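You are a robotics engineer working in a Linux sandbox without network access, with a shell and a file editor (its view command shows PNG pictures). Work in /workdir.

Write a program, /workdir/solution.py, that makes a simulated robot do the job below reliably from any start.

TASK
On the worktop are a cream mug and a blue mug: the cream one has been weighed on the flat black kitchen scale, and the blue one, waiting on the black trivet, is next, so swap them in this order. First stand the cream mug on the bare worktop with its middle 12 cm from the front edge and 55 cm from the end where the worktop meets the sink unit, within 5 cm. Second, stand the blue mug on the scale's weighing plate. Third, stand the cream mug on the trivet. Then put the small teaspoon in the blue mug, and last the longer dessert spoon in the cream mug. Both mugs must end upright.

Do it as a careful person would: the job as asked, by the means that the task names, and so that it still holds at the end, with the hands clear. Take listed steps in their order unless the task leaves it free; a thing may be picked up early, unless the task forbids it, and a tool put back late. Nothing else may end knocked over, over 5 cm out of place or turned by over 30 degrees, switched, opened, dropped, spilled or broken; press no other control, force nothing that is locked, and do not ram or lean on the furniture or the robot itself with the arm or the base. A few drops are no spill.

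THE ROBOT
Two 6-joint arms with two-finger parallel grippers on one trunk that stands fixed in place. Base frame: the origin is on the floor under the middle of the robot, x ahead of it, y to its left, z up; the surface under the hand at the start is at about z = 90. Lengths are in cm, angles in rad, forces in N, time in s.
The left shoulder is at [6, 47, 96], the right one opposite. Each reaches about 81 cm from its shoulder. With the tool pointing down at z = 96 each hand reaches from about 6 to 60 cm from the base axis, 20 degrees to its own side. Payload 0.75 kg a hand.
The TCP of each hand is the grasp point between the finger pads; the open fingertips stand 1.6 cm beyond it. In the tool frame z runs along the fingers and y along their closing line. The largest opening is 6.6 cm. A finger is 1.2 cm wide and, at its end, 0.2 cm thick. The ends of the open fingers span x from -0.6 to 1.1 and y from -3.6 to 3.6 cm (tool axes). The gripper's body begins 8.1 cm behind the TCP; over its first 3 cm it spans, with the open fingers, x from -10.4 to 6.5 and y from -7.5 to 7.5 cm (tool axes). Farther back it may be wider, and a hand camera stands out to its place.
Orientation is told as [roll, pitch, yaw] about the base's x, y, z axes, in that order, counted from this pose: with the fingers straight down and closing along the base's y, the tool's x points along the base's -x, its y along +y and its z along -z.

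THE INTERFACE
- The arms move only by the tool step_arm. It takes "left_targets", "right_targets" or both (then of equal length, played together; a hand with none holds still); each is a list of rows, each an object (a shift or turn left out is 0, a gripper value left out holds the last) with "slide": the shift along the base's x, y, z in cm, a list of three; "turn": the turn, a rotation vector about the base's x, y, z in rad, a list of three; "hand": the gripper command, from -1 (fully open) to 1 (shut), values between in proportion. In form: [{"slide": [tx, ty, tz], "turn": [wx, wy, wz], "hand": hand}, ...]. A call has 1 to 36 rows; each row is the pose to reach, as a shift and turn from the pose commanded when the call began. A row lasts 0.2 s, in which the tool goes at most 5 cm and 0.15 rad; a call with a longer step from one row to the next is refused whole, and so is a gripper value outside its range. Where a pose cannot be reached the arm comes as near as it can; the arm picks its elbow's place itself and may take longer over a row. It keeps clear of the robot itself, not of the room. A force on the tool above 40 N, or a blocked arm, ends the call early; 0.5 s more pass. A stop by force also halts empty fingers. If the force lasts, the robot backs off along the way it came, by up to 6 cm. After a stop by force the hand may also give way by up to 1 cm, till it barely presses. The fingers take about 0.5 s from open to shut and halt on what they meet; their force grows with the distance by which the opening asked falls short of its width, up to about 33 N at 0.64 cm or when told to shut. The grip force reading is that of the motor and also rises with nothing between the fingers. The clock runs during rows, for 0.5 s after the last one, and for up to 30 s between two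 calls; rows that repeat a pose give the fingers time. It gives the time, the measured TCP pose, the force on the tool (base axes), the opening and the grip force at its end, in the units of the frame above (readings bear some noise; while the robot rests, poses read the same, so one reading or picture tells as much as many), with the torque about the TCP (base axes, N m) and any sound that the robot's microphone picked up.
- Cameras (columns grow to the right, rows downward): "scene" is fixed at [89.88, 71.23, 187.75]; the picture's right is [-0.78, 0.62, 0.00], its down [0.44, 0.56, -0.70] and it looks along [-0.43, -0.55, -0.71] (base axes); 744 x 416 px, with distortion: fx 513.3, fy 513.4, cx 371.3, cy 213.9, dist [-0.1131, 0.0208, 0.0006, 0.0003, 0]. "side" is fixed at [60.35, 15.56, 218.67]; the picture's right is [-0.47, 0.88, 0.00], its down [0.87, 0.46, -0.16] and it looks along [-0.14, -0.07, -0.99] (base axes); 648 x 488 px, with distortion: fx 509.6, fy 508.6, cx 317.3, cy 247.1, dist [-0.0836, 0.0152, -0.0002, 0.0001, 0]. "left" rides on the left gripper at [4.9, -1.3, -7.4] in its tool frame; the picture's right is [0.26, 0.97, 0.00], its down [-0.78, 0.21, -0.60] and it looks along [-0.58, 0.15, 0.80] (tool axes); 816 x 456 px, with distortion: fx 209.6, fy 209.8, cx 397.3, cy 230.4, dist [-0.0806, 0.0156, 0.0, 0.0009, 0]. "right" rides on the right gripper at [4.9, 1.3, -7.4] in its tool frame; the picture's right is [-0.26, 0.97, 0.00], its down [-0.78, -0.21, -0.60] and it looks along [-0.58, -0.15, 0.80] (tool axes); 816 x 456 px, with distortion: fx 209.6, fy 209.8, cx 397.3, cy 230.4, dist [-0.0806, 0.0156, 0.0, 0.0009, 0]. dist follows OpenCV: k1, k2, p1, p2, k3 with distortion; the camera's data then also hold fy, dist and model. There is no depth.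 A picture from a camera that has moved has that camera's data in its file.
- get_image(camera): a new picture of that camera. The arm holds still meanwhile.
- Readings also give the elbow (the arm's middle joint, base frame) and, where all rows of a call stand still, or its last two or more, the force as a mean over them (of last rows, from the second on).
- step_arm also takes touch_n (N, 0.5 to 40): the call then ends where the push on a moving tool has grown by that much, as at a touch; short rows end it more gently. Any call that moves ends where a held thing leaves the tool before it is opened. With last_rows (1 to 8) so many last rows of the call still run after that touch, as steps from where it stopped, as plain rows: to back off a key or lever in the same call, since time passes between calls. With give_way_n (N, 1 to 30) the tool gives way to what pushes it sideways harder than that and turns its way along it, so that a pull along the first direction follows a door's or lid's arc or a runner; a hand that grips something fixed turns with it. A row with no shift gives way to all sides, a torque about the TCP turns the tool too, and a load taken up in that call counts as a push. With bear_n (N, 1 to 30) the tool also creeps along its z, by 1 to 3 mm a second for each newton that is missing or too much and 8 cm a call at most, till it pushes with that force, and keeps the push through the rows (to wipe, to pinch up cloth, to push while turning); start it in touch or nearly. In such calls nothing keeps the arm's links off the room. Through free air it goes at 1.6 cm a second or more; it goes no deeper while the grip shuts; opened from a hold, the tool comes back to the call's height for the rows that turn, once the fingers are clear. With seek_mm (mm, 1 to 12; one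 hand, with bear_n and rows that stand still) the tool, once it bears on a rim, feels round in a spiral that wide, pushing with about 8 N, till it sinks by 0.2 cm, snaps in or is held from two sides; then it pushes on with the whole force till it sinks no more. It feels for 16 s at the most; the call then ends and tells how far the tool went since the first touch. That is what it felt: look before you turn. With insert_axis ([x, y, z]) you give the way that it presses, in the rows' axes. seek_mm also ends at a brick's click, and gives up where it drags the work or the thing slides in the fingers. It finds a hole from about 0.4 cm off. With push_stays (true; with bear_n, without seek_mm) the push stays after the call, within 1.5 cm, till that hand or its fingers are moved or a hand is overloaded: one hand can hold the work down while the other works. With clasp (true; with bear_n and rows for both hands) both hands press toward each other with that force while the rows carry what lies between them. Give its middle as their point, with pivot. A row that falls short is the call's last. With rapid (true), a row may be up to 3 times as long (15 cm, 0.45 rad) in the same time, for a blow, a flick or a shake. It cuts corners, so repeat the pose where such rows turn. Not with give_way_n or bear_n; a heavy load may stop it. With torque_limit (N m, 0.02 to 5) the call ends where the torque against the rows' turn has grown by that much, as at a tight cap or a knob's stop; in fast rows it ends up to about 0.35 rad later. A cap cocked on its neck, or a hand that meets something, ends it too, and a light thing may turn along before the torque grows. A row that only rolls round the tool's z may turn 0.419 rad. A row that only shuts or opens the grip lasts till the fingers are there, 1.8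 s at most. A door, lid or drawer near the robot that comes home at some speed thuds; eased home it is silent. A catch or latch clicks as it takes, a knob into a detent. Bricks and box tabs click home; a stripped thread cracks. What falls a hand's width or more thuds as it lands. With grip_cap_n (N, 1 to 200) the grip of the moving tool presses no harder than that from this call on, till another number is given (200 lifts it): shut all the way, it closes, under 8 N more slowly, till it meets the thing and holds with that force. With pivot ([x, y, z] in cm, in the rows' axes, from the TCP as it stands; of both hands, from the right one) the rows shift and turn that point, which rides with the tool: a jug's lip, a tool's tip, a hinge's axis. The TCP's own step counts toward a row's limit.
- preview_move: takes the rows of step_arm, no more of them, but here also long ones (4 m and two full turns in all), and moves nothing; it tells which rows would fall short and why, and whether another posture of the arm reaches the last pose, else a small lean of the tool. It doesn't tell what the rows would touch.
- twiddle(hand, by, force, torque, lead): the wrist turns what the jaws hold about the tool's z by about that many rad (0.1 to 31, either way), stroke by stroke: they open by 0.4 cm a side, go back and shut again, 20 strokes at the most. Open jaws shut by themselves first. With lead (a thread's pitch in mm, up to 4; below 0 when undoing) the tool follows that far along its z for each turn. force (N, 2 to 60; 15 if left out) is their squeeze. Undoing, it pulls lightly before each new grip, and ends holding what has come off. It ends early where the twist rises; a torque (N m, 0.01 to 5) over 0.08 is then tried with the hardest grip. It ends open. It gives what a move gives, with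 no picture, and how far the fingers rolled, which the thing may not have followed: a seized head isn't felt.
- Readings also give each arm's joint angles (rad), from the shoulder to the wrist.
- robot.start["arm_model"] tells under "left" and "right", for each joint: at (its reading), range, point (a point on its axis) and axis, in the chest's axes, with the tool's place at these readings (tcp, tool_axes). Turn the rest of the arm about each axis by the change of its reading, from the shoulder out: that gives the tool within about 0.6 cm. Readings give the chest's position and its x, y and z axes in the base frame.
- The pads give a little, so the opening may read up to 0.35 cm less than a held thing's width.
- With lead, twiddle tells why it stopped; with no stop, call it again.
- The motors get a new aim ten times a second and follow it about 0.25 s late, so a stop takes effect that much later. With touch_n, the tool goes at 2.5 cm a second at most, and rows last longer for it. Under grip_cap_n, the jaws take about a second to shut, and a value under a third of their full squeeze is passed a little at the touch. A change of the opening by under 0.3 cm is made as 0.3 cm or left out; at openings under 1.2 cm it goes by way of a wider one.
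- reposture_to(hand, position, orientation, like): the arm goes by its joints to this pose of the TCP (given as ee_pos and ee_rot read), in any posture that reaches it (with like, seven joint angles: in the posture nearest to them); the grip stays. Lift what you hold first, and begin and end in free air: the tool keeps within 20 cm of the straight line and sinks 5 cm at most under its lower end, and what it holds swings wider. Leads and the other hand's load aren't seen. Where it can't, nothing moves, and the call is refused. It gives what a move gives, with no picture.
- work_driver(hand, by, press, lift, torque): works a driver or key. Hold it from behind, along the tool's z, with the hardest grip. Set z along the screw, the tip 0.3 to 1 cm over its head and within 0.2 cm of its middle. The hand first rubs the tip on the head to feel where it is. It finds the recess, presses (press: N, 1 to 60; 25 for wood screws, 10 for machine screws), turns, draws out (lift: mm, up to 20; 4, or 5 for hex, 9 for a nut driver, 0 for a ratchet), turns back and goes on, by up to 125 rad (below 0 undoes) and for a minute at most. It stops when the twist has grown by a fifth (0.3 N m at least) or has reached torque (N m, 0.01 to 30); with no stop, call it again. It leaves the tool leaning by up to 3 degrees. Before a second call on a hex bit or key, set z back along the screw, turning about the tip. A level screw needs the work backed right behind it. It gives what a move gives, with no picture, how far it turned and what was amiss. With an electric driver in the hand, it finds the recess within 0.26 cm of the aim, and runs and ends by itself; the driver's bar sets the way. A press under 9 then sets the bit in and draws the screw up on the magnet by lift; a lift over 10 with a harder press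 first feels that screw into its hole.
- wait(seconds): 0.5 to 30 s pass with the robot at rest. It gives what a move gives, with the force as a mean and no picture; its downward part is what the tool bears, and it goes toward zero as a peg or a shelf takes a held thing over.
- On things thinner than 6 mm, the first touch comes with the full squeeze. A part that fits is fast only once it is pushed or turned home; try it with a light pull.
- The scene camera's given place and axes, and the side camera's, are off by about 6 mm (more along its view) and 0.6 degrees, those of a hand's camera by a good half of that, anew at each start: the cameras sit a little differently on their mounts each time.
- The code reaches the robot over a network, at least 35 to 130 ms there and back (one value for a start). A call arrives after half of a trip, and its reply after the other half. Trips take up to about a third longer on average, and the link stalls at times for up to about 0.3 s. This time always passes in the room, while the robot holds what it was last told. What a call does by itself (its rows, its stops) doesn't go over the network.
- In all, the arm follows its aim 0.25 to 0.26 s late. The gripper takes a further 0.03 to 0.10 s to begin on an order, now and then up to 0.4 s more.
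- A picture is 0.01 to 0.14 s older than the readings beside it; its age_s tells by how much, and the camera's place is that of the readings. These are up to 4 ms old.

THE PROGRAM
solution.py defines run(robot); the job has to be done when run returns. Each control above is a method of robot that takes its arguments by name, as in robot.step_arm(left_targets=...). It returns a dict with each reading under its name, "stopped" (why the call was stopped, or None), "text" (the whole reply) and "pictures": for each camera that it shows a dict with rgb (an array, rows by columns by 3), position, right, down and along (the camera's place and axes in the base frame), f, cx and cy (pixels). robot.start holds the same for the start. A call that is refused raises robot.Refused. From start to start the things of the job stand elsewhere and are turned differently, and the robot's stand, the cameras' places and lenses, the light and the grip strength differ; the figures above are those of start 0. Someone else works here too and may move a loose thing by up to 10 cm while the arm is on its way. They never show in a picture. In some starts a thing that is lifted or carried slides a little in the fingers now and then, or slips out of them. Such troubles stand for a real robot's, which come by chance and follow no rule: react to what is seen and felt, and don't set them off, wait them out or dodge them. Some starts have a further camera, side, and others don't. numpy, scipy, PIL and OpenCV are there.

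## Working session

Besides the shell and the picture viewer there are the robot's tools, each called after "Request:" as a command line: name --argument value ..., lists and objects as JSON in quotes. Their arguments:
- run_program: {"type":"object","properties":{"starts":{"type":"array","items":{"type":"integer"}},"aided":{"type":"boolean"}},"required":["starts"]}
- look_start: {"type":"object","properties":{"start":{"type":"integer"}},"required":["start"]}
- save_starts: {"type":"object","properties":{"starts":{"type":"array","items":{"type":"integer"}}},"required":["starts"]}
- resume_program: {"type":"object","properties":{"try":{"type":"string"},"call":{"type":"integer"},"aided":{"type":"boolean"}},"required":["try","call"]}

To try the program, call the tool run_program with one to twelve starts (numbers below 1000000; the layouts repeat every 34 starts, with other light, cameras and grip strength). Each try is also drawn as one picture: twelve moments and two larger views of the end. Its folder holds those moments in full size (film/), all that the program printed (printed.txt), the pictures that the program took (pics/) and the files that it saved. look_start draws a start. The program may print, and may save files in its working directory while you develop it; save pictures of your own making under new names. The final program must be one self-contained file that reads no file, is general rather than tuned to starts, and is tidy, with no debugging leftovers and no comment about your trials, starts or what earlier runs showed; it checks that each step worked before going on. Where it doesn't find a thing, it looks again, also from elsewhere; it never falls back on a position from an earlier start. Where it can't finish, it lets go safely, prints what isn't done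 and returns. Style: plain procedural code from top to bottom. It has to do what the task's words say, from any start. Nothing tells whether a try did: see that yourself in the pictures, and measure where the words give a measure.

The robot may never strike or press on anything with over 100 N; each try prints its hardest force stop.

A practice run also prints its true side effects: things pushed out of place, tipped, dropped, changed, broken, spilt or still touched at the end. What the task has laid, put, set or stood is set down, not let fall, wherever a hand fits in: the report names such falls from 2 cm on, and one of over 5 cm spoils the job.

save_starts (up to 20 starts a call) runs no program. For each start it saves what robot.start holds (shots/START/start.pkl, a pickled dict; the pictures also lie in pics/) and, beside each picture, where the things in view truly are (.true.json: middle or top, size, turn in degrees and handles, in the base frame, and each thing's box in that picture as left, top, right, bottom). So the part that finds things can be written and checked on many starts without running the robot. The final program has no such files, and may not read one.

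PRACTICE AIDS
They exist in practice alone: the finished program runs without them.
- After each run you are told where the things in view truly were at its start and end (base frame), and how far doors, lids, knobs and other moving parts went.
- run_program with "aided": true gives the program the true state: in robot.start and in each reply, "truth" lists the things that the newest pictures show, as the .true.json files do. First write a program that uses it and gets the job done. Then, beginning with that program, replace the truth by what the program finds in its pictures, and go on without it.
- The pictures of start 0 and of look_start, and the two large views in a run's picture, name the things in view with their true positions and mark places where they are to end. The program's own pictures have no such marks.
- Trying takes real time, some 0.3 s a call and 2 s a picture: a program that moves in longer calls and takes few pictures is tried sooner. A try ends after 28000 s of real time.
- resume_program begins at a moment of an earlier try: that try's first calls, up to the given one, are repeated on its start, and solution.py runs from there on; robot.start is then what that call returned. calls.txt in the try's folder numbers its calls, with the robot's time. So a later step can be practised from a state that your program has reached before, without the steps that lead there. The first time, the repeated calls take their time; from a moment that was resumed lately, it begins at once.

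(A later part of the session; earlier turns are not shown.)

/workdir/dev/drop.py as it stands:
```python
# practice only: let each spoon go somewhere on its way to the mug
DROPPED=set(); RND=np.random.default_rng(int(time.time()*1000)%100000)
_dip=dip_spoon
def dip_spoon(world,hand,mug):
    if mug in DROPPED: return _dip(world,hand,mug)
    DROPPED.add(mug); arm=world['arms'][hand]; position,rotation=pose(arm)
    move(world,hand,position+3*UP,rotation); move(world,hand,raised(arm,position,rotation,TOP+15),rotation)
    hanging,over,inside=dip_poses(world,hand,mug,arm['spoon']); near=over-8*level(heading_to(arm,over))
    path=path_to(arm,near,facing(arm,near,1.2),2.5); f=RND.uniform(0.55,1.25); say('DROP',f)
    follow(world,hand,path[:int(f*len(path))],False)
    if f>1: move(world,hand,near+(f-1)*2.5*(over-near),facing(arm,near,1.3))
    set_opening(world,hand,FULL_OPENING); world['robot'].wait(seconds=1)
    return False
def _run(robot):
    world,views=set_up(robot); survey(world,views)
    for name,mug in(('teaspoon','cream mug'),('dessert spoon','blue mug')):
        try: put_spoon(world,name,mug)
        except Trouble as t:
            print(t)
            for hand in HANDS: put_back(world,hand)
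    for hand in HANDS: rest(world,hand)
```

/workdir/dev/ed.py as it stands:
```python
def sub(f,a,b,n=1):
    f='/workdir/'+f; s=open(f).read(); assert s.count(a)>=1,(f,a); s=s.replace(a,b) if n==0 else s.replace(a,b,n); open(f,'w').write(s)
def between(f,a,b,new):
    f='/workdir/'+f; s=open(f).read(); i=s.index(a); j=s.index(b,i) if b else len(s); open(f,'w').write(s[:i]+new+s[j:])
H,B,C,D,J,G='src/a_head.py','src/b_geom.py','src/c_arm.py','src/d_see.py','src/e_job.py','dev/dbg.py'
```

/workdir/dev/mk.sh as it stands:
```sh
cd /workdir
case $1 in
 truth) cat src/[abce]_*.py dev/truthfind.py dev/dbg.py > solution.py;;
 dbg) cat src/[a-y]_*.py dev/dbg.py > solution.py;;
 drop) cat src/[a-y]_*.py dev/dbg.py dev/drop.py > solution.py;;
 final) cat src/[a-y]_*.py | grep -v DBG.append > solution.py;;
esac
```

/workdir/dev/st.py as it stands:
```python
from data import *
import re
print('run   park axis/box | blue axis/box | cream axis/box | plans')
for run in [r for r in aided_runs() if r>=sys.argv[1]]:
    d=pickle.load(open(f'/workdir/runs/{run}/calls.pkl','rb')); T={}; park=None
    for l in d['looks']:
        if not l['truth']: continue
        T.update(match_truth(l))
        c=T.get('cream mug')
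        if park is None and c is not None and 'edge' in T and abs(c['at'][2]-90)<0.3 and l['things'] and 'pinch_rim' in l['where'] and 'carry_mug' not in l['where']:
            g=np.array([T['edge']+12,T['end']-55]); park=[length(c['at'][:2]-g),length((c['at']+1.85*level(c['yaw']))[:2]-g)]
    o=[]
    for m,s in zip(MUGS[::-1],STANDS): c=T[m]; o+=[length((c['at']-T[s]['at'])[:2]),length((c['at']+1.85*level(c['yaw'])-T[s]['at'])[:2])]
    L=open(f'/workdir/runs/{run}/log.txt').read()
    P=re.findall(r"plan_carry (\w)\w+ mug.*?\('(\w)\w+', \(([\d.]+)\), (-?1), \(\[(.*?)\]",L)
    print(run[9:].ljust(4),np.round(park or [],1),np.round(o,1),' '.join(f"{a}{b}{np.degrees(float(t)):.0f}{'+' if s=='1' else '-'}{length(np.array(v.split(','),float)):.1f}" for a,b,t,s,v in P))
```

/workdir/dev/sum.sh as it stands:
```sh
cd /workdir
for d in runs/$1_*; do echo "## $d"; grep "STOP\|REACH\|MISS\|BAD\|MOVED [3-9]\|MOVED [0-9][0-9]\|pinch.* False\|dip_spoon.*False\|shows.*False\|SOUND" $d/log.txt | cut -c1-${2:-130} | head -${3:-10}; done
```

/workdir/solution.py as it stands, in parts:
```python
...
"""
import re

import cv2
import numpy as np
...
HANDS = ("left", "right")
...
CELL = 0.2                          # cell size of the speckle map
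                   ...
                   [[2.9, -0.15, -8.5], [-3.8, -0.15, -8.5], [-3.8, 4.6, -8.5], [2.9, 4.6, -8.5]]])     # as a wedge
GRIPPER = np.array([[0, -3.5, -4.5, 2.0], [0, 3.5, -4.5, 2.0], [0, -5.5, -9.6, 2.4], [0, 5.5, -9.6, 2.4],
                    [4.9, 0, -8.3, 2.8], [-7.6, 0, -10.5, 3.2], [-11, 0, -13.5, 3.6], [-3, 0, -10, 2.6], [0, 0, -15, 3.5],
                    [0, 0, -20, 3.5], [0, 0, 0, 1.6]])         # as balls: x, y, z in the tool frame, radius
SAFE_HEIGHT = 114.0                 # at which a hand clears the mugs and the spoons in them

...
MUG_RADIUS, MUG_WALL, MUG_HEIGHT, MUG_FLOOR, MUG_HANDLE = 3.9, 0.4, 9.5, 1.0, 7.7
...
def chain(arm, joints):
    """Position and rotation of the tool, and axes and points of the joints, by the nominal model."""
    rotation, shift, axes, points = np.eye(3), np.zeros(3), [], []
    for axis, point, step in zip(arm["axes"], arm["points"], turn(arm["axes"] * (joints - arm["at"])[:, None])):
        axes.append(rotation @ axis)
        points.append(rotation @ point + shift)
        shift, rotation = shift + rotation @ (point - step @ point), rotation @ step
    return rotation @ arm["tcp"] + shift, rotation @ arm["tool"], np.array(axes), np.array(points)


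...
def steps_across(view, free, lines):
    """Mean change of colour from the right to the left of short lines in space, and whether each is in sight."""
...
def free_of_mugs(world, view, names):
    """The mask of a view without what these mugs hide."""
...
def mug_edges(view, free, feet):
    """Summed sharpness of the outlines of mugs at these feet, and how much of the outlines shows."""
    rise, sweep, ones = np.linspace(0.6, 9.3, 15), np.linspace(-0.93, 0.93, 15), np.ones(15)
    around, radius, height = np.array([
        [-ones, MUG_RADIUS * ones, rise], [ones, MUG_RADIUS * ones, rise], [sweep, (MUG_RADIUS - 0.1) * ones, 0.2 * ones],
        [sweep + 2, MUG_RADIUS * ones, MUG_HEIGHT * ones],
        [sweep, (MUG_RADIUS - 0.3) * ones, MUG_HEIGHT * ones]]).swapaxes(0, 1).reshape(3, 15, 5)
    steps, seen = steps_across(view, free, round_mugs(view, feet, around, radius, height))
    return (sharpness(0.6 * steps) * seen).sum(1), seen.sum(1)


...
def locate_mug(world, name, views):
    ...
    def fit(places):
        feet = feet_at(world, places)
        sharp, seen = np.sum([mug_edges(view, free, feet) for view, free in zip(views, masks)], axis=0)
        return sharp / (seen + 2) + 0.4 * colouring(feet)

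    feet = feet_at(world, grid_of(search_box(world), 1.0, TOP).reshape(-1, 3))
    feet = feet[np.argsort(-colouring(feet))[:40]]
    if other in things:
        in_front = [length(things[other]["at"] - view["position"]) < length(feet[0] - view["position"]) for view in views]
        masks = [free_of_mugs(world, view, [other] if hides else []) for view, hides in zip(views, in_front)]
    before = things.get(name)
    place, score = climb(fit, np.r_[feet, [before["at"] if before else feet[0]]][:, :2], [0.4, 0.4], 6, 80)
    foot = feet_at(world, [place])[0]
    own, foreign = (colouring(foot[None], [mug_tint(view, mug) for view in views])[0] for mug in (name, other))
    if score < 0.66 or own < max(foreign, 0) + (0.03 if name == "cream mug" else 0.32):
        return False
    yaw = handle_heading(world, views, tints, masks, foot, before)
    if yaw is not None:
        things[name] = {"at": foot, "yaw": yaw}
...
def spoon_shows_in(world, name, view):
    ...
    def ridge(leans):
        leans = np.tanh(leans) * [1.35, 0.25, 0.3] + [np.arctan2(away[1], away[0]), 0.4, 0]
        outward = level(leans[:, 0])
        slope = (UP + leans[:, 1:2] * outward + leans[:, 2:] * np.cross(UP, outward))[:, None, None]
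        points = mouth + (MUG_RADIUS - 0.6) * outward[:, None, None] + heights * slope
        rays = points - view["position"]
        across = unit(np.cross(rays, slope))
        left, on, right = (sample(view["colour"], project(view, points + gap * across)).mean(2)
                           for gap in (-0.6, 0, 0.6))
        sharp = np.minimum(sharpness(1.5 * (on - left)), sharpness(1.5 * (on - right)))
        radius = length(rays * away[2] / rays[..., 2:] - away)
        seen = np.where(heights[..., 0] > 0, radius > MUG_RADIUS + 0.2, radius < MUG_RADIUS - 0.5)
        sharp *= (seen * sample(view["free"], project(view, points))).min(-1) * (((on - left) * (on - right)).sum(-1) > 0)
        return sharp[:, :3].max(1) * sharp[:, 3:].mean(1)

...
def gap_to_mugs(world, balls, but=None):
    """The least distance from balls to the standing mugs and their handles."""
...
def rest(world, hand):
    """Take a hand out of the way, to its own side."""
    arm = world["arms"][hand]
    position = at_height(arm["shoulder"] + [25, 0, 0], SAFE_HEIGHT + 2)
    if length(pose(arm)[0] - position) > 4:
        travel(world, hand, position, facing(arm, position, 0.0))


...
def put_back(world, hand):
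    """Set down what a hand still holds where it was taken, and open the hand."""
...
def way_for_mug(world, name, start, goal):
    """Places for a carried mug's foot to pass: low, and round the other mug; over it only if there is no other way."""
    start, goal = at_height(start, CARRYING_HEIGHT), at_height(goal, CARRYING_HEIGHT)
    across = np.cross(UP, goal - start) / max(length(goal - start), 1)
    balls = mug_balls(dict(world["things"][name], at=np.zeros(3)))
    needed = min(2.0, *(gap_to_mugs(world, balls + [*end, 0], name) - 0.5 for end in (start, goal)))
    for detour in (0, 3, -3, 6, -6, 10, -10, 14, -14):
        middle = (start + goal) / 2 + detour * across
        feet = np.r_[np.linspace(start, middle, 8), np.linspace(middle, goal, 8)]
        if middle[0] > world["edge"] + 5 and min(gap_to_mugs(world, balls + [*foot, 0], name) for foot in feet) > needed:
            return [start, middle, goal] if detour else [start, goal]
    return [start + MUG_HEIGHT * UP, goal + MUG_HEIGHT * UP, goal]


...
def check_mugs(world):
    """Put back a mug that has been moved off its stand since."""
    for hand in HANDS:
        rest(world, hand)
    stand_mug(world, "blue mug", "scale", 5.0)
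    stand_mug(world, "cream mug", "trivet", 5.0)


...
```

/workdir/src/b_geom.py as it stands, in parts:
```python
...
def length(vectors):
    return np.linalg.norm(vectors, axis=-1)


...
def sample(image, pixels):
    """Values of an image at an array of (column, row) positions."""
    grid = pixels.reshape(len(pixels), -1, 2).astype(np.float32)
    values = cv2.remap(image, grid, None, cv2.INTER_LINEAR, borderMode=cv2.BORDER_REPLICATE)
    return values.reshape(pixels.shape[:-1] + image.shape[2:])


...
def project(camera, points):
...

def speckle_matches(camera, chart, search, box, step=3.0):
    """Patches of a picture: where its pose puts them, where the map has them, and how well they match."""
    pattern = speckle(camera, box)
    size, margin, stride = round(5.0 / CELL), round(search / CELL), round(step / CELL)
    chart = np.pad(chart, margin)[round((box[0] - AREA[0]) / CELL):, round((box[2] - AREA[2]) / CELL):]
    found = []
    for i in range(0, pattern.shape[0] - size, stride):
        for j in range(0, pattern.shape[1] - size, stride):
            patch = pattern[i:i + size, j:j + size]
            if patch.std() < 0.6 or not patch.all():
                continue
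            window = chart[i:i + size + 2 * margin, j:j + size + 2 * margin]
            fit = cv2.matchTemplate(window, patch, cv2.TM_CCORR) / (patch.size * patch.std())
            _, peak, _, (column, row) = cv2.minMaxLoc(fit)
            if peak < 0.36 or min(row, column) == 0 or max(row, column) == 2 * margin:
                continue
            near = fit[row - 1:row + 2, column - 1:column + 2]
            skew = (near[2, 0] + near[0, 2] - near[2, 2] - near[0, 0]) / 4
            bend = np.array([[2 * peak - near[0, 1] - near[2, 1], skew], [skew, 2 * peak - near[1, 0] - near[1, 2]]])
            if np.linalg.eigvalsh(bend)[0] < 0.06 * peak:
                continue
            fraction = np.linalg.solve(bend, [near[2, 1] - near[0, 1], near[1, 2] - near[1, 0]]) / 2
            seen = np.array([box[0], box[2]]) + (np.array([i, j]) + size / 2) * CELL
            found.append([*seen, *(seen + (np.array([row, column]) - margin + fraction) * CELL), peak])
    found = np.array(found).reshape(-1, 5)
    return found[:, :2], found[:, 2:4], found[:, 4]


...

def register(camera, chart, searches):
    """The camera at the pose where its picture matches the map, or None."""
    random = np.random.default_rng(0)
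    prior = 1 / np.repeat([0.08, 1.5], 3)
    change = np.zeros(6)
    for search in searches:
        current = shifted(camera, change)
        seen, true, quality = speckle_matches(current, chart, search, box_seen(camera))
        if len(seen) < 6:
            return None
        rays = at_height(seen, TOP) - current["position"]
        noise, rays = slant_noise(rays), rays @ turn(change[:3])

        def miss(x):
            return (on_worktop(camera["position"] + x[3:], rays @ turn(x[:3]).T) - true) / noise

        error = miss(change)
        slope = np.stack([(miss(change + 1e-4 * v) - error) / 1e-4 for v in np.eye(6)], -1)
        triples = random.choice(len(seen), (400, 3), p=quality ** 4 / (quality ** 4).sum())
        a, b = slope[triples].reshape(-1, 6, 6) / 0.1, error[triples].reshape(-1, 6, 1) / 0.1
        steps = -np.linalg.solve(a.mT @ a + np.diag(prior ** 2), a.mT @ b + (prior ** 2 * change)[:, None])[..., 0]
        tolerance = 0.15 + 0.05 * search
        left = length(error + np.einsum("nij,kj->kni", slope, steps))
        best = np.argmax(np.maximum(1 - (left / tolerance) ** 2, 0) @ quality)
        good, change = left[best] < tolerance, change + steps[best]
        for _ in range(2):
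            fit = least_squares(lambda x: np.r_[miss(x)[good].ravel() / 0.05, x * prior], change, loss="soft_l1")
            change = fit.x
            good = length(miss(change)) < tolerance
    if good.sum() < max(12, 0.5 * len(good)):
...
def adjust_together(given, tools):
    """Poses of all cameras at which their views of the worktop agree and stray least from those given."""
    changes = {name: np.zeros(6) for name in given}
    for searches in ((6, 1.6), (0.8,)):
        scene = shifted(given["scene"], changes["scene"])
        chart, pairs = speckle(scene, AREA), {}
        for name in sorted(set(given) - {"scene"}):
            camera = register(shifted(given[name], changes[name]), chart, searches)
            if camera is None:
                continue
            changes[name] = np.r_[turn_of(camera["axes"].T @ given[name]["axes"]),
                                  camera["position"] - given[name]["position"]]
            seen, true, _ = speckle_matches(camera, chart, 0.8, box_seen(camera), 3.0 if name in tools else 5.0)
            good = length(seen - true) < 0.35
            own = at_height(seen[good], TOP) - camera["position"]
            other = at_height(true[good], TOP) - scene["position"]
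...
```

```bash
cd /workdir/dev && cat > tmp_e.py <<'E'
from ed import *
between(H,'GRIPPER = ','SAFE_HEIGHT','''GRIPPER = np.array([[0, -3.5, -4.5, 2.0], [0, 3.5, -4.5, 2.0], [0, -5.5, -9.6, 2.4], [0, 5.5, -9.6, 2.4],
                    [4.9, 0, -8.3, 2.8], [-7.6, 0, -10.5, 3.2], [-11, 0, -13.5, 3.6], [-3, 0, -10, 2.6],
                    [0, 0, -15, 3.5], [0, 0, -20, 3.5], [0, 0, 0, 1.6]])       # as balls: x, y, z in the tool, radius
''')
sub(H,'import re\n','import re\nfrom contextlib import suppress\n')
between(D,'    around, radius, height = np.array([\n','    steps, seen = steps_across(view, free, round_mugs','''    rim, top = MUG_RADIUS * ones, MUG_HEIGHT * ones
    lines = [[-ones, rim, rise], [ones, rim, rise], [sweep, rim - 0.1, 0.2 * ones],
             [sweep + 2, rim, top], [sweep, rim - 0.3, top]]
    around, radius, height = np.swapaxes(lines, 0, 1).reshape(3, 15, 5)
''')
between(D,'        in_front = [','    before = things.get(name)','''        hiding = [length(things[other]["at"] - view["position"]) < length(feet[0] - view["position"]) for view in views]
        masks = [free_of_mugs(world, view, [other] if hides else []) for view, hides in zip(views, hiding)]
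''')
sub(D,'''        sharp *= (seen * sample(view["free"], project(view, points))).min(-1) * (((on - left) * (on - right)).sum(-1) > 0)
''','''        seen = (seen * sample(view["free"], project(view, points))).min(-1)
        sharp *= seen * (((on - left) * (on - right)).sum(-1) > 0)
''')
sub(J,'''        if middle[0] > world["edge"] + 5 and min(gap_to_mugs(world, balls + [*foot, 0], name) for foot in feet) > needed:
''','''        room = min(gap_to_mugs(world, balls + [*foot, 0], name) for foot in feet)
        if middle[0] > world["edge"] + 5 and room > needed:
''')
sub(B,'def speckle_matches(camera, chart, search, box, step=3.0):','def speckle_matches(camera, chart, leeway, box, spacing=3.0):')
sub(B,'round(search / CELL), round(step / CELL)','round(leeway / CELL), round(spacing / CELL)')
sub(B,'def register(camera, chart, searches):','def register(camera, chart, leeways):')
sub(B,'    for search in searches:\n','    for leeway in leeways:\n')
sub(B,'speckle_matches(current, chart, search, box_seen','speckle_matches(current, chart, leeway, box_seen')
sub(B,'0.05 * search','0.05 * leeway')
sub(B,'for searches in ((6, 1.6), (0.8,)):','for leeways in ((6, 1.6), (0.8,)):')
sub(B,'changes[name]), chart, searches)','changes[name]), chart, leeways)')
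sub(C,'for axis, point, step in zip(','for axis, point, swing in zip(')
sub(C,'(point - step @ point), rotation @ step','(point - swing @ point), rotation @ swing')
between(J,'''        for hand in HANDS:
            put_back(world, hand)
    for hand in HANDS:
        rest''',None,'''    for hand in HANDS:
        with suppress(Trouble, robot.Refused):
            put_back(world, hand)
            rest(world, hand)
''')
E
python tmp_e.py && cd .. && sh dev/mk.sh final && awk 'length>120{print NR": "length": "$0}' solution.py; python dev/lint.py; tail -22 solution.py; grep -n "searches\|\bsearch\b" src/b_geom.py; grep -h -B3 -A12 "left the tool" runs/0{1[2-9],2[0-2],24}*/log.txt | grep -c "left the tool"
```

```text
unused top ['run']
['standing the cream mug on the trivet', 'chest position', 'standing the cream mug on the worktop', 'the place on the worktop is not free', 'putting the dessert spoon in the cream mug', 'ij', 'text', 'checking that the mugs still stand right', 'slide', 'turn', 'finding the things', 'force', 'standing the blue mug on the scale', 'axis', 'point', 'along', 'cy', 'left', 'putting the teaspoon in the blue mug', 'down', 'fy', 'cx']
1478 lines


def run(robot):
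    world, views = set_up(robot)
    steps = [("finding the things", survey, views),
             ("standing the cream mug on the worktop", stand_mug, "cream mug", None),
             ("standing the blue mug on the scale", stand_mug, "blue mug", "scale"),
             ("standing the cream mug on the trivet", stand_mug, "cream mug", "trivet"),
             ("putting the teaspoon in the blue mug", put_spoon, "teaspoon", "blue mug"),
             ("putting the dessert spoon in the cream mug", put_spoon, "dessert spoon", "cream mug"),
             ("checking that the mugs still stand right", check_mugs)]
    try:
        while steps:
            _, action, *arguments = steps[0]
            action(world, *arguments)
            steps.pop(0)
    except (Trouble, robot.Refused) as trouble:
        print(f"Not done, as {trouble}:", "; ".join(words for words, *_ in steps))
    for hand in HANDS:
        with suppress(Trouble, robot.Refused):
            put_back(world, hand)
            rest(world, hand)
45:    """Maximise a vectorised score by a narrowing random search from some guesses. Gives the place and its score."""
18
```

```bash
cd /workdir && for f in runs/0{0[8-9],1[0-9],2[0-2],24}*/log.txt; do awk -v f=$f '/^==/{job=$2" "$3" "$4} /left the tool/{print f, job, $2, $6; n=3; next} n>0 && /^      T/{print "      ",$0; n--}' $f; done | cut -c1-110 | sed 's#runs/##; s#/log.txt##' | head -70
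```

```text
009_start5 stand_mug blue mug 40 4
             T 62 mug (54.5, -4.3, 96.7) -88.0 2
             T 63 mug (55.8, -5.2, 99.1) -77.0 12
             T 64 mug (56.7, 10.1, 99.4) -65.0 13
012_start14 put_spoon dessert spoon 182 8
             T 195 spoon (30.4, -16.8, 90.9) -58.0 15
             T 196 spoon (30.5, -16.9, 93.8) -58.0 15
             T 197 spoon (30.3, -16.8, 104.3) -57.0 15
012_start25 put_spoon teaspoon blue 129 35
012_start33 stand_mug cream mug 21 5
013_start16 stand_mug cream mug 93 1
             T 111 mug (28.0, 8.3, 94.8) -94.0 1
             T 112 mug (28.1, 8.4, 99.1) -94.0 1
             T 113 mug (49.8, -9.4, 99.2) -115.0 7
014_start32 stand_mug blue mug 70 6
             T 87 mug (37.6, -5.0, 95.0) -60.0 4
             T 88 mug (37.5, -4.9, 99.5) -60.0 4
             T 89 mug (48.8, -0.3, 99.3) -49.0 4
015_start104 put_spoon teaspoon blue 118 2
             T 143 teaspoon (33.3, 14.1, 90.7) 124.0 5
             T 160 teaspoon (33.2, 14.1, 90.7) 124.0 4
             T 161 teaspoon (33.3, 14.0, 94.0) 124.0 4
015_start108 put_spoon teaspoon blue 113 3
             T 138 teaspoon (29.3, 3.9, 90.8) 166.0 9
             T 139 teaspoon (29.5, 3.7, 94.4) 166.0 8
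             T 140 teaspoon (28.3, 5.7, 103.7) 167.0 9
015_start110 put_spoon dessert spoon 166 3
             T 189 spoon (42.6, -39.2, 90.9) -180.0 2
             T 190 spoon (42.5, -39.2, 93.6) -180.0 2
             T 191 spoon (42.5, -39.3, 104.1) -180.0 2
015_start111 stand_mug blue mug 45 3
             T 61 mug (51.4, -8.6, 96.7) -81.0 1
             T 62 mug (52.1, -8.9, 99.8) -76.0 5
             T 63 mug (51.1, 7.7, 99.2) -65.0 5
015_start111 put_spoon teaspoon blue 181 5
             T 208 teaspoon (27.2, 8.8, 90.7) 96.0 18
             T 229 teaspoon (27.5, 8.7, 91.1) 101.0 88
             T 230 teaspoon (26.1, 8.4, 90.7) 104.0 18
015_start111 put_spoon dessert spoon 296 3
             T 322 spoon (29.6, -34.0, 91.1) 30.0 25
             T 323 spoon (29.6, -34.0, 94.2) 30.0 26
             T 324 spoon (29.6, -34.2, 104.7) 30.0 26
016_start113 put_spoon teaspoon blue 96 3
             T 106 teaspoon (42.8, 25.8, 90.7) 46.0 13
             T 127 teaspoon (42.9, 25.7, 90.7) 46.0 10
             T 128 teaspoon (43.0, 25.7, 93.8) 46.0 10
016_start113 put_spoon dessert spoon 159 3
             T 174 spoon (30.7, -16.9, 90.9) 67.0 3
             T 175 spoon (30.8, -16.8, 94.1) 67.0 2
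             T 176 spoon (30.6, -16.9, 104.4) 67.0 3
016_start118 put_spoon dessert spoon 130 3
             T 143 spoon (33.9, -31.0, 90.9) -170.0 1
             T 144 spoon (33.9, -31.0, 93.7) -170.0 1
             T 145 spoon (33.9, -31.0, 104.4) -170.0 1
022_start226 put_spoon teaspoon blue 96 3
             T 110 teaspoon (32.4, 19.7, 90.7) 56.0 14
             T 111 teaspoon (32.4, 19.5, 93.5) 56.0 15
             T 112 teaspoon (32.4, 19.8, 104.0) 56.0 14
022_start265 put_spoon teaspoon blue 98 21
             T 118 teaspoon (44.0, 22.4, 90.7) -151.0 4
             T 119 teaspoon (44.0, 22.3, 93.7) -151.0 4
             T 120 teaspoon (44.0, 22.3, 104.1) -151.0 4
022_start299 put_spoon dessert spoon 130 7
             T 143 spoon (30.7, -31.4, 90.9) 73.0 2
             T 144 spoon (30.7, -31.3, 93.9) 73.0 2
             T 145 spoon (30.8, -31.5, 104.6) 72.0 2
024_start265 put_spoon dessert spoon 129 20
             T 148 spoon (36.6, -31.1, 90.9) 101.0 2
             T 149 spoon (36.6, -31.2, 93.5) 101.0 2
             T 150 spoon (36.8, -31.4, 104.1) 100.0 2
```

```bash
cd /workdir && sh dev/mk.sh dbg
```

```text
(no output)
```

Request:
run_program --starts '[140,141,142,143,144,145,146,147,148,149,150,151]' --aided true

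```text
start 140: the program ran to its end; ended at 264 s after 161 calls; force stops 0; side effects: none; picture: runs/025_start140/film.png
truly, at the start (base frame, cm): mug middle [49.8, 8.5, 96.5], turned -90.0 degrees; clear worktop end top [55.0, 14.0, 90.0], turned -90.0 degrees; mug middle [50.0, -9.5, 96.5], turned -90.0 degrees; kitchen scale pan top [49.8, 10.3, 91.8], turned -90.0 degrees; trivet top [50.0, -7.7, 91.8], turned -90.0 degrees; teaspoon middle [32.6, 28.8, 90.7], turned 128.0 degrees; spoon middle [28.4, -28.8, 90.9], turned 60.0 degrees; kitchen scale tare button middle [39.4, 4.8, 91.9], slid to -0.0 (shut 0.0, open 0.2); kitchen scale middle [48.0, 10.3, 90.9], turned -90.0 degrees; trivet middle [50.0, -7.7, 90.9], turned -90.0 degrees
truly, at the end (base frame, cm): mug middle [49.2, -8.6, 96.5], turned -134.0 degrees; clear worktop end top [55.0, 14.0, 90.0], turned -90.0 degrees; mug middle [48.9, 6.6, 96.5], turned -74.0 degrees; kitchen scale pan top [49.8, 10.3, 91.8], turned -90.0 degrees; trivet top [50.0, -7.7, 91.8], turned -90.0 degrees; teaspoon middle [50.2, 6.8, 99.0], turned 135.0 degrees; spoon middle [52.4, -5.5, 100.1], turned -135.0 degrees; new carbon filter middle [63.0, -65.0, 90.3], its own corners [[45.1, -39.0, 90.4], [45.2, -91.2, 90.4], [80.9, -91.2, 90.4], [81.0, -38.9, 90.4]], 100% lying open; new grease filter middle [63.0, -65.0, 90.1], its own corners [[45.1, -39.0, 90.1], [45.2, -91.2, 90.1], [80.9, -91.2, 90.1], [80.9, -38.9, 90.1]], 100% lying open
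truly, parts that move: kitchen scale tare button slides from 0 (shut) to 2 (open) mm: -0 at the start, -0 to -0 on the way, -0 at the end

start 141: the program ran to its end; ended at 308 s after 181 calls; force stops 0; side effects: none; picture: runs/025_start141/film.png
truly, at the start (base frame, cm): mug middle [54.8, 10.6, 96.5], turned -90.0 degrees; clear worktop end top [60.0, 19.0, 90.0], turned -90.0 degrees; mug middle [55.0, -7.4, 96.5], turned -90.0 degrees; kitchen scale pan top [54.8, 12.4, 91.8], turned -90.0 degrees; trivet top [55.0, -5.6, 91.8], turned -90.0 degrees; teaspoon middle [41.3, 32.4, 90.7], turned -4.0 degrees; spoon middle [36.4, -23.4, 90.9], turned 0.0 degrees
truly, at the end (base frame, cm): mug middle [54.5, -6.6, 96.5], turned -124.0 degrees; clear worktop end top [60.0, 19.0, 90.0], turned -90.0 degrees; mug middle [56.5, 10.8, 96.5], turned -50.0 degrees; kitchen scale pan top [54.8, 12.4, 91.8], turned -90.0 degrees; trivet top [55.0, -5.6, 91.8], turned -90.0 degrees; teaspoon middle [57.3, 10.8, 99.0], turned 147.0 degrees; spoon middle [57.6, -3.5, 100.1], turned -145.0 degrees
truly, parts that move: kitchen scale tare button slides from 0 (shut) to 2 (open) mm: -0 at the start, -0 to -0 on the way, -0 at the end

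start 142: the program ran to its end; ended at 249 s after 147 calls; force stops 0; side effects: none; picture: runs/025_start142/film.png
truly, at the start (base frame, cm): mug middle [49.8, -10.4, 96.5], turned -90.0 degrees; clear worktop end top [55.0, 4.0, 90.0], turned -90.0 degrees; mug middle [50.0, -28.4, 96.5], turned -90.0 degrees; kitchen scale pan top [49.8, -8.6, 91.8], turned -90.0 degrees; trivet top [50.0, -26.6, 91.8], turned -90.0 degrees; teaspoon middle [29.0, 4.8, 90.7], turned 168.0 degrees; spoon middle [29.5, -33.5, 90.9], turned 28.0 degrees; kitchen scale tare button middle [39.4, -14.1, 91.9], slid to -0.0 (shut 0.0, open 0.2); trivet middle [50.0, -26.6, 90.9], turned -90.0 degrees; kitchen scale middle [48.0, -8.6, 90.9], turned -90.0 degrees
truly, at the end (base frame, cm): mug middle [50.4, -27.8, 96.5], turned -99.0 degrees; clear worktop end top [55.0, 4.0, 90.0], turned -90.0 degrees; mug middle [51.3, -10.1, 96.5], turned -73.0 degrees; kitchen scale pan top [49.8, -8.6, 91.8], turned -90.0 degrees; trivet top [50.0, -26.6, 91.8], turned -90.0 degrees; teaspoon middle [51.8, -10.7, 99.1], turned 117.0 degrees; spoon middle [53.1, -25.0, 100.1], turned -155.0 degrees; trivet middle [50.0, -26.6, 90.9], turned -90.0 degrees; kitchen scale tare button middle [39.4, -14.1, 91.9], slid to -0.0 (shut 0.0, open 0.2)
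truly, parts that move: kitchen scale tare button slides from 0 (shut) to 2 (open) mm: -0 at the start, -0 to -0 on the way, -0 at the end

start 143: the program ran to its end; ended at 320 s after 182 calls; force stops 0; side effects: none; picture: runs/025_start143/film.png
truly, at the start (base frame, cm): mug middle [54.8, -8.7, 96.5], turned -90.0 degrees; clear worktop end top [60.0, 9.0, 90.0], turned -90.0 degrees; mug middle [55.0, -26.7, 96.5], turned -90.0 degrees; kitchen scale pan top [54.8, -6.9, 91.8], turned -90.0 degrees; trivet top [55.0, -24.9, 91.8], turned -90.0 degrees; teaspoon middle [33.2, 5.0, 90.7], turned 26.0 degrees; spoon middle [38.7, -45.3, 90.9], turned -131.0 degrees; kitchen scale tare button middle [44.4, -12.4, 91.9], slid to -0.0 (shut 0.0, open 0.2); trivet middle [55.0, -24.9, 90.9], turned -90.0 degrees; kitchen scale middle [53.0, -6.9, 90.9], turned -90.0 degrees
truly, at the end (base frame, cm): mug middle [55.3, -26.6, 96.5], turned -103.0 degrees; clear worktop end top [60.0, 9.0, 90.0], turned -90.0 degrees; mug middle [56.7, -7.5, 96.5], turned -65.0 degrees; kitchen scale pan top [54.8, -6.9, 91.8], turned -90.0 degrees; trivet top [55.0, -24.9, 91.8], turned -90.0 degrees; teaspoon middle [57.5, -7.9, 99.1], turned 133.0 degrees; spoon middle [58.2, -23.9, 100.0], turned -158.0 degrees; trivet middle [55.0, -24.9, 90.9], turned -90.0 degrees; kitchen scale tare button middle [44.4, -12.4, 91.9], slid to -0.0 (shut 0.0, open 0.2)
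truly, parts that move: kitchen scale tare button slides from 0 (shut) to 2 (open) mm: -0 at the start, -0 to -0 on the way, -0 at the end; top drawer unit drawer slides from 0 (shut) to 475 (open) mm: 0 at the start, 0 to 0 on the way, 0 at the end

start 144: the program ran to its end; ended at 255 s after 152 calls; force stops 0; side effects: none; picture: runs/025_start144/film.png
truly, at the start (base frame, cm): mug middle [59.8, -6.5, 96.5], turned -90.0 degrees; clear worktop end top [65.0, 9.0, 90.0], turned -90.0 degrees; mug middle [60.0, -24.5, 96.5], turned -90.0 degrees; kitchen scale pan top [59.8, -4.7, 91.8], turned -90.0 degrees; trivet top [60.0, -22.7, 91.8], turned -90.0 degrees; teaspoon middle [40.9, 17.9, 90.7], turned -156.0 degrees; spoon middle [41.7, -39.1, 90.9], turned -180.0 degrees; kitchen scale tare button middle [49.4, -10.2, 91.9], slid to -0.0 (shut 0.0, open 0.2); trivet middle [60.0, -22.7, 90.9], turned -90.0 degrees
truly, at the end (base frame, cm): mug middle [60.9, -23.9, 96.5], turned -95.0 degrees; clear worktop end top [65.0, 9.0, 90.0], turned -90.0 degrees; mug middle [60.1, -5.6, 96.5], turned -51.0 degrees; kitchen scale pan top [59.8, -4.7, 91.8], turned -90.0 degrees; trivet top [60.0, -22.7, 91.8], turned -90.0 degrees; teaspoon middle [60.4, -6.3, 99.1], turned 131.0 degrees; spoon middle [63.4, -20.9, 100.0], turned -152.0 degrees
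truly, parts that move: kitchen scale tare button slides from 0 (shut) to 2 (open) mm: -0 at the start, -0 to -0 on the way, -0 at the end; top drawer unit drawer slides from 0 (shut) to 475 (open) mm: 0 at the start, 0 to 0 on the way, 0 at the end

start 145: the program ran to its end; ended at 375 s after 211 calls; force stops 0; side effects: none; picture: runs/025_start145/film.png
truly, at the start (base frame, cm): mug middle [49.8, 8.3, 96.5], turned -90.0 degrees; clear worktop end top [55.0, 14.0, 90.0], turned -90.0 degrees; mug middle [50.0, -9.7, 96.5], turned -90.0 degrees; kitchen scale pan top [49.8, 10.1, 91.8], turned -90.0 degrees; trivet top [50.0, -7.9, 91.8], turned -90.0 degrees; teaspoon middle [25.9, 17.9, 90.7], turned 86.0 degrees; spoon middle [29.4, -33.1, 90.9], turned 34.0 degrees
truly, at the end (base frame, cm): mug middle [49.9, -8.8, 96.5], turned -120.0 degrees; clear worktop end top [55.0, 14.0, 90.0], turned -90.0 degrees; mug middle [52.0, 7.3, 96.5], turned -70.0 degrees; kitchen scale pan top [49.8, 10.1, 91.8], turned -90.0 degrees; trivet top [50.0, -7.9, 91.8], turned -90.0 degrees; teaspoon middle [53.1, 7.3, 99.0], turned 138.0 degrees; spoon middle [25.6, -36.6, 90.6], turned 30.0 degrees; new carbon filter middle [63.0, -65.0, 90.3], its own corners [[45.1, -39.0, 90.4], [45.2, -91.2, 90.4], [80.9, -91.2, 90.4], [81.0, -38.9, 90.4]], 100% lying open; new grease filter middle [63.0, -65.0, 90.1], its own corners [[45.1, -39.0, 90.1], [45.2, -91.2, 90.1], [80.9, -91.2, 90.1], [80.9, -38.9, 90.1]], 100% lying open
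truly, parts that move: kitchen scale tare button slides from 0 (shut) to 2 (open) mm: -0 at the start, -0 to -0 on the way, -0 at the end; left pan cupboard door turns from 0 (shut) to 94 (open) degrees: 0 at the start, 0 to 0 on the way, 0 at the end; right pan cupboard door turns from 0 (shut) to 94 (open) degrees: 0 at the start, 0 to 0 on the way, 0 at the end; top drawer unit drawer slides from 0 (shut) to 475 (open) mm: 0 at the start, 0 to 0 on the way, 0 at the end

start 146: the program ran to its end; ended at 254 s after 151 calls; force stops 0; side effects: none; picture: runs/025_start146/film.png
truly, at the start (base frame, cm): mug middle [49.8, 5.8, 96.5], turned -90.0 degrees; clear worktop end top [55.0, 24.0, 90.0], turned -90.0 degrees; mug middle [50.0, -12.2, 96.5], turned -90.0 degrees; kitchen scale pan top [49.8, 7.6, 91.8], turned -90.0 degrees; trivet top [50.0, -10.4, 91.8], turned -90.0 degrees; teaspoon middle [32.5, 26.1, 90.7], turned -122.0 degrees; spoon middle [35.1, -23.5, 90.9], turned -84.0 degrees; new carbon filter middle [63.0, -55.0, 90.3], its own corners [[45.1, -29.0, 90.4], [45.2, -81.2, 90.4], [80.9, -81.2, 90.4], [81.0, -28.9, 90.4]], 100% lying open; top drawer unit drawer middle [45.7, -57.7, 77.8], slid to 0.0 (shut 0.0, open 47.5); new grease filter middle [63.0, -55.0, 90.1], its own corners [[45.1, -29.0, 90.1], [45.2, -81.2, 90.1], [80.9, -81.2, 90.1], [80.9, -28.9, 90.1]], 100% lying open
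truly, at the end (base frame, cm): mug middle [49.3, -11.6, 96.5], turned -126.0 degrees; clear worktop end top [55.0, 24.0, 90.0], turned -90.0 degrees; mug middle [48.7, 4.4, 96.5], turned -77.0 degrees; kitchen scale pan top [49.8, 7.6, 91.8], turned -90.0 degrees; trivet top [50.0, -10.4, 91.8], turned -90.0 degrees; teaspoon middle [49.9, 4.3, 99.0], turned 132.0 degrees; spoon middle [53.2, -7.9, 101.0], turned -136.0 degrees; new carbon filter middle [63.0, -55.0, 90.3], its own corners [[45.1, -29.0, 90.4], [45.2, -81.2, 90.4], [80.9, -81.2, 90.4], [81.0, -28.9, 90.4]], 100% lying open; new grease filter middle [63.0, -55.0, 90.1], its own corners [[45.1, -29.0, 90.1], [45.2, -81.2, 90.1], [80.9, -81.2, 90.1], [80.9, -28.9, 90.1]], 100% lying open; top drawer unit drawer middle [45.7, -57.7, 77.8], slid to 0.0 (shut 0.0, open 47.5)
truly, parts that move: top drawer unit drawer slides from 0 (shut) to 475 (open) mm: 0 at the start, 0 to 0 on the way, 0 at the end; kitchen scale tare button slides from 0 (shut) to 2 (open) mm: -0 at the start, -0 to -0 on the way, -0 at the end

start 147: the program ran to its end; ended at 267 s after 159 calls; force stops 0; side effects: none; picture: runs/025_start147/film.png
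truly, at the start (base frame, cm): mug middle [49.8, 8.0, 96.5], turned -90.0 degrees; clear worktop end top [55.0, 24.0, 90.0], turned -90.0 degrees; mug middle [50.0, -10.0, 96.5], turned -90.0 degrees; kitchen scale pan top [49.8, 9.8, 91.8], turned -90.0 degrees; trivet top [50.0, -8.2, 91.8], turned -90.0 degrees; teaspoon middle [34.6, 27.7, 90.7], turned 57.0 degrees; spoon middle [30.9, -16.5, 90.9], turned 67.0 degrees; new carbon filter middle [63.0, -55.0, 90.3], its own corners [[45.1, -29.0, 90.4], [45.2, -81.2, 90.4], [80.9, -81.2, 90.4], [81.0, -28.9, 90.4]], 100% lying open; top drawer unit drawer middle [45.7, -57.7, 77.8], slid to 0.0 (shut 0.0, open 47.5); new grease filter middle [63.0, -55.0, 90.1], its own corners [[45.1, -29.0, 90.1], [45.2, -81.2, 90.1], [80.9, -81.2, 90.1], [80.9, -28.9, 90.1]], 100% lying open
truly, at the end (base frame, cm): mug middle [49.1, -9.2, 96.5], turned -133.0 degrees; clear worktop end top [55.0, 24.0, 90.0], turned -90.0 degrees; mug middle [49.0, 6.4, 96.5], turned -63.0 degrees; kitchen scale pan top [49.8, 9.8, 91.8], turned -90.0 degrees; trivet top [50.0, -8.2, 91.8], turned -90.0 degrees; teaspoon middle [50.1, 6.4, 99.0], turned 140.0 degrees; spoon middle [52.4, -6.2, 100.1], turned -133.0 degrees; new carbon filter middle [63.0, -55.0, 90.3], its own corners [[45.1, -29.0, 90.4], [45.2, -81.2, 90.4], [80.9, -81.2, 90.4], [81.0, -28.9, 90.4]], 100% lying open; new grease filter middle [63.0, -55.0, 90.1], its own corners [[45.1, -29.0, 90.1], [45.2, -81.2, 90.1], [80.9, -81.2, 90.1], [80.9, -28.9, 90.1]], 100% lying open; top drawer unit drawer middle [45.7, -57.7, 77.8], slid to 0.0 (shut 0.0, open 47.5)
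truly, parts that move: top drawer unit drawer slides from 0 (shut) to 475 (open) mm: 0 at the start, 0 to 0 on the way, 0 at the end; kitchen scale tare button slides from 0 (shut) to 2 (open) mm: -0 at the start, -0 to -0 on the way, -0 at the end; left pan cupboard door turns from 0 (shut) to 94 (open) degrees: 0 at the start, 0 to 0 on the way, 0 at the end; right pan cupboard door turns from 0 (shut) to 94 (open) degrees: 0 at the start, 0 to 0 on the way, 0 at the end

start 148: the program ran to its end; ended at 404 s after 215 calls; force stops 0; side effects: none; picture: runs/025_start148/film.png
truly, at the start (base frame, cm): mug middle [59.8, -7.9, 96.5], turned -90.0 degrees; clear worktop end top [65.0, 9.0, 90.0], turned -90.0 degrees; mug middle [60.0, -25.9, 96.5], turned -90.0 degrees; kitchen scale pan top [59.8, -6.1, 91.8], turned -90.0 degrees; trivet top [60.0, -24.1, 91.8], turned -90.0 degrees; teaspoon middle [37.6, 14.5, 90.7], turned -79.0 degrees; spoon middle [38.7, -28.4, 90.9], turned 90.0 degrees; kitchen scale tare button middle [49.4, -11.6, 91.9], slid to -0.0 (shut 0.0, open 0.2); trivet middle [60.0, -24.1, 90.9], turned -90.0 degrees; kitchen scale middle [58.0, -6.1, 90.9], turned -90.0 degrees
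truly, at the end (base frame, cm): mug middle [60.1, -25.0, 96.5], turned -99.0 degrees; clear worktop end top [65.0, 9.0, 90.0], turned -90.0 degrees; mug middle [59.7, -8.5, 96.5], turned -65.0 degrees; kitchen scale pan top [59.8, -6.1, 91.8], turned -90.0 degrees; trivet top [60.0, -24.1, 91.8], turned -90.0 degrees; teaspoon middle [57.3, -4.8, 99.2], turned -51.0 degrees; spoon middle [62.7, -22.0, 100.0], turned -152.0 degrees; trivet middle [60.0, -24.1, 90.9], turned -90.0 degrees
truly, parts that move: kitchen scale tare button slides from 0 (shut) to 2 (open) mm: -0 at the start, -0 to -0 on the way, -0 at the end; left pan cupboard door turns from 0 (shut) to 94 (open) degrees: 0 at the start, 0 to 0 on the way, 0 at the end; top drawer unit drawer slides from 0 (shut) to 475 (open) mm: 0 at the start, 0 to 0 on the way, 0 at the end
The teaspoon was let go in the blue mug and lies nowhere else, but does not show there.

start 149: the program ran to its end; ended at 255 s after 148 calls; force stops 0; side effects: none; picture: runs/025_start149/film.png
truly, at the start (base frame, cm): mug middle [49.8, -10.7, 96.5], turned -90.0 degrees; clear worktop end top [55.0, 4.0, 90.0], turned -90.0 degrees; mug middle [50.0, -28.7, 96.5], turned -90.0 degrees; kitchen scale pan top [49.8, -8.9, 91.8], turned -90.0 degrees; trivet top [50.0, -26.9, 91.8], turned -90.0 degrees; teaspoon middle [30.8, 9.7, 90.7], turned -170.0 degrees; spoon middle [29.6, -31.7, 90.9], turned 84.0 degrees; kitchen scale tare button middle [39.4, -14.4, 91.9], slid to -0.0 (shut 0.0, open 0.2); trivet middle [50.0, -26.9, 90.9], turned -90.0 degrees; kitchen scale middle [48.0, -8.9, 90.9], turned -90.0 degrees
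truly, at the end (base frame, cm): mug middle [50.4, -28.3, 96.5], turned -98.0 degrees; clear worktop end top [55.0, 4.0, 90.0], turned -90.0 degrees; mug middle [50.9, -10.3, 96.5], turned -71.0 degrees; kitchen scale pan top [49.8, -8.9, 91.8], turned -90.0 degrees; trivet top [50.0, -26.9, 91.8], turned -90.0 degrees; teaspoon middle [52.0, -10.6, 99.1], turned 129.0 degrees; spoon middle [53.0, -25.4, 100.0], turned -155.0 degrees; trivet middle [50.0, -26.9, 90.9], turned -90.0 degrees; kitchen scale tare button middle [39.4, -14.4, 91.9], slid to -0.0 (shut 0.0, open 0.2)
truly, parts that move: kitchen scale tare button slides from 0 (shut) to 2 (open) mm: -0 at the start, -0 to -0 on the way, -0 at the end

start 150: the program ran to its end; ended at 254 s after 157 calls; force stops 0; side effects: none; picture: runs/025_start150/film.png
truly, at the start (base frame, cm): mug middle [49.8, 4.0, 96.5], turned -90.0 degrees; clear worktop end top [55.0, 24.0, 90.0], turned -90.0 degrees; mug middle [50.0, -14.0, 96.5], turned -90.0 degrees; kitchen scale pan top [49.8, 5.8, 91.8], turned -90.0 degrees; trivet top [50.0, -12.2, 91.8], turned -90.0 degrees; teaspoon middle [25.1, 20.3, 90.7], turned 80.0 degrees; spoon middle [34.1, -23.3, 90.9], turned -68.0 degrees; kitchen scale tare button middle [39.4, 0.3, 91.9], slid to -0.0 (shut 0.0, open 0.2); trivet middle [50.0, -12.2, 90.9], turned -90.0 degrees; kitchen scale middle [48.0, 5.8, 90.9], turned -90.0 degrees
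truly, at the end (base frame, cm): mug middle [50.1, -13.8, 96.5], turned -118.0 degrees; clear worktop end top [55.0, 24.0, 90.0], turned -90.0 degrees; mug middle [48.8, 2.6, 96.5], turned -77.0 degrees; kitchen scale pan top [49.8, 5.8, 91.8], turned -90.0 degrees; trivet top [50.0, -12.2, 91.8], turned -90.0 degrees; teaspoon middle [50.0, 2.6, 99.0], turned 136.0 degrees; spoon middle [53.0, -10.5, 100.0], turned -139.0 degrees; new carbon filter middle [63.0, -55.0, 90.3], its own corners [[45.1, -29.0, 90.4], [45.2, -81.2, 90.4], [80.9, -81.2, 90.4], [81.0, -28.9, 90.4]], 100% lying open; new grease filter middle [63.0, -55.0, 90.1], its own corners [[45.1, -29.0, 90.1], [45.2, -81.2, 90.1], [80.9, -81.2, 90.1], [80.9, -28.9, 90.1]], 100% lying open; top drawer unit drawer middle [45.7, -57.7, 77.8], slid to 0.0 (shut 0.0, open 47.5)
truly, parts that move: kitchen scale tare button slides from 0 (shut) to 2 (open) mm: -0 at the start, -0 to -0 on the way, -0 at the end; top drawer unit drawer slides from 0 (shut) to 475 (open) mm: 0 at the start, 0 to 0 on the way, 0 at the end

start 151: the program ran to its end; ended at 302 s after 179 calls; force stops 0; side effects: none; picture: runs/025_start151/film.png
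truly, at the start (base frame, cm): mug middle [54.8, 9.0, 96.5], turned -90.0 degrees; clear worktop end top [60.0, 29.0, 90.0], turned -90.0 degrees; mug middle [55.0, -9.0, 96.5], turned -90.0 degrees; kitchen scale pan top [54.8, 10.8, 91.8], turned -90.0 degrees; trivet top [55.0, -7.2, 91.8], turned -90.0 degrees; teaspoon middle [40.6, 26.1, 90.7], turned 143.0 degrees; spoon middle [35.0, -30.2, 90.9], turned 149.0 degrees; top drawer unit drawer middle [50.7, -52.7, 77.8], slid to 0.0 (shut 0.0, open 47.5)
truly, at the end (base frame, cm): mug middle [54.7, -8.8, 96.5], turned -127.0 degrees; clear worktop end top [60.0, 29.0, 90.0], turned -90.0 degrees; mug middle [56.7, 9.4, 96.5], turned -35.0 degrees; kitchen scale pan top [54.8, 10.8, 91.8], turned -90.0 degrees; trivet top [55.0, -7.2, 91.8], turned -90.0 degrees; teaspoon middle [57.1, 8.9, 99.0], turned 146.0 degrees; spoon middle [57.6, -5.5, 100.1], turned -139.0 degrees; top drawer unit drawer middle [50.7, -52.7, 77.8], slid to 0.0 (shut 0.0, open 47.5); new carbon filter middle [68.0, -50.0, 90.3], its own corners [[50.1, -24.0, 90.4], [50.2, -76.2, 90.4], [85.9, -76.2, 90.4], [86.0, -23.9, 90.4]], 100% lying open; new grease filter middle [68.0, -50.0, 90.1], its own corners [[50.1, -24.0, 90.1], [50.2, -76.2, 90.1], [85.9, -76.2, 90.1], [85.9, -23.9, 90.1]], 100% lying open
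truly, parts that move: top drawer unit drawer slides from 0 (shut) to 475 (open) mm: 0 at the start, 0 to 0 on the way, 0 at the end; kitchen scale tare button slides from 0 (shut) to 2 (open) mm: -0 at the start, -0 to -0 on the way, -0 at the end
```

```bash
cd /workdir && sh dev/sum.sh 025 140 8; cd dev; python st.py 025 | tail -30
```

```text
## runs/025_start140
 loc #54 cream mug MISS rff [0.59 0.56 0.  ] best [34.03 -5.04 90.  ] 0.3s
 loc #67 cream mug ok r [ 0.87  0.74 -0.05] at [31.7  3.4 90. ] -110 MOVED 8.4 err [-0.   0.3  0. ] 4 0.1s
 -> pinch_rim right cream mug False cpu 26
## runs/025_start141
## runs/025_start142
## runs/025_start143
 loc #4 teaspoon MISS rlrlff [ 0.2   0.   16.71] best [39.03 10.4  27.26 -1.46] 2.0s
 loc #7 teaspoon MISS r [ 0.61  1.   20.  ] best [ 48.61 -45.46  68.35 -42.24] 0.9s
 loc #10 teaspoon MISS l [ 0.19  0.09 17.93] best [29.77 22.08 41.8   8.79] 0.7s
 loc #13 teaspoon MISS r [ 0.2   1.   14.96] best [ 60.78 -37.89  47.09 -31.86] 1.1s
 loc #16 teaspoon MISS l [ 0.15  0.   17.39] best [41.24 13.03 28.34 24.7 ] 1.0s
 loc #19 teaspoon MISS r [ 0.09  0.   19.13] best [ 62.05 -36.77  43.71 -31.35] 1.0s
 loc #21 teaspoon MISS r [ 0.1   0.   12.77] best [ 50.55 -17.65  37.79 -17.15] 1.1s
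 loc #23 teaspoon MISS r [ 0.6   0.96 19.65] best [ 47.48 -51.07  49.92 -70.57] 1.0s
## runs/025_start144
## runs/025_start145
 -> pinch_handle right dessert spoon False cpu 40
   STOP 145 stopped in row 7 (right hand): the held thing left the tool; the commanded pose is now the measured one
 -> dip_spoon right cream mug False cpu 43
 loc #150 dessert spoon MISS r [ 0.19  0.   18.43] best [ 53.13 -18.78  34.7  -18.48] 1.1s
 loc #152 dessert spoon MISS r [ 0.2   1.   13.58] best [ 44.96 -17.7   58.4  -19.68] 1.0s
 loc #154 dessert spoon MISS r [ 0.17  0.   14.41] best [ 35.39 -35.71  21.74 -40.31] 1.1s
 loc #156 dessert spoon MISS r [ 0.12  0.   18.85] best [ 35.43 -35.7   16.89 -39.11] 1.0s
 loc #158 dessert spoon MISS r [ 0.16  0.   18.06] best [ 34.85 -35.95  17.76 -41.81] 1.0s
## runs/025_start146
## runs/025_start147
 loc #61 cream mug ok r [0.87 0.67 0.  ] at [30.5 10.2 90. ] -100 MOVED 5.4 err [ 0.1 -0.3  0. ] 5 0.1s
 -> pinch_rim right cream mug False cpu 26
 loc #64 cream mug ok rff [0.96 0.69 0.  ] at [29.9 13.3 90. ] -105 MOVED 3.2 err [0.  0.1 0. ] 2 0.3s
## runs/025_start148
 shows blue mug False [19.9]
 shows blue mug False [22.26]
 shows blue mug False [18.48]
 shows blue mug False [5.71]
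 loc #122 teaspoon MISS l [ 0.14  1.   11.92] best [40.41  3.28 30.11  9.28] 1.0s
 loc #124 teaspoon MISS l [ 0.09  1.   15.16] best [31.35 18.65 42.35  8.22] 0.7s
 loc #126 teaspoon MISS l [ 0.09  1.   19.12] best [33.28 17.9  49.85  8.34] 1.0s
 loc #129 teaspoon MISS r [ 0.12  1.   21.15] best [ 55.98 -33.08  77.12 -32.48] 1.1s
## runs/025_start149
## runs/025_start150
 loc #63 cream mug ok r [ 0.88  0.61 -0.07] at [31.6  0.1 90. ] -100 MOVED 4.8 err [0.4 0.1 0. ] 3 0.1s
 -> pinch_rim right cream mug False cpu 27
## runs/025_start151
run   park axis/box | blue axis/box | cream axis/box | plans
140  [0.2 1.7] [2.4 3.8 0.6 1.2] cl19+0.0 br52+3.4 cr25+0.0 cr25+0.0
141  [1.3 2.9] [0.5 2.3 0.8 1.1] cl25+0.0 br49+21.0 bl28+0.0 cr37+0.0
142  [2.6 1.7] [1.  2.1 0.9 1.3] cr22+0.0 br22+0.0 cr16+0.0
143  [2.9 2.3] [1.6 2.  0.7 1.7] cr34+0.0 br34+0.0 cr16+0.0
144  [3.  1.8] [1.  0.9 1.2 1.5] cr49+0.0 br43+2.3 cr25+0.0
145  [0.5 1.5] [1.9 3.6 1.1 0.9] cl19+0.0 bl52+0.0 cr25+0.0
146  [2.7 3.2] [2.1 3.4 0.5 1.4] cl22+0.0 br46+2.9 cr19+0.0
147  [2.3 3.1] [2.4 3.5 0.5 1.3] cl19+0.0 br49+3.4 cr22+0.0 cr37+0.0
148  [2.8 2. ] [1.1 2.4 1.  0.9] cr46+0.0 br43+2.3 cr22+0.0
149  [2.7 2. ] [0.6 1.8 0.8 1.5] cr22+0.0 br22+0.0 cr16+0.0
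150  [2.6 3.2] [2.  3.4 1.  1.6] cl28+0.0 br46+2.9 cr19+0.0 cr16+0.0
151  [2.7 3.1] [0.5 2.4 0.8 1.6] cl28+0.0 br34+26.8 bl28+0.0 cr37+0.0
```

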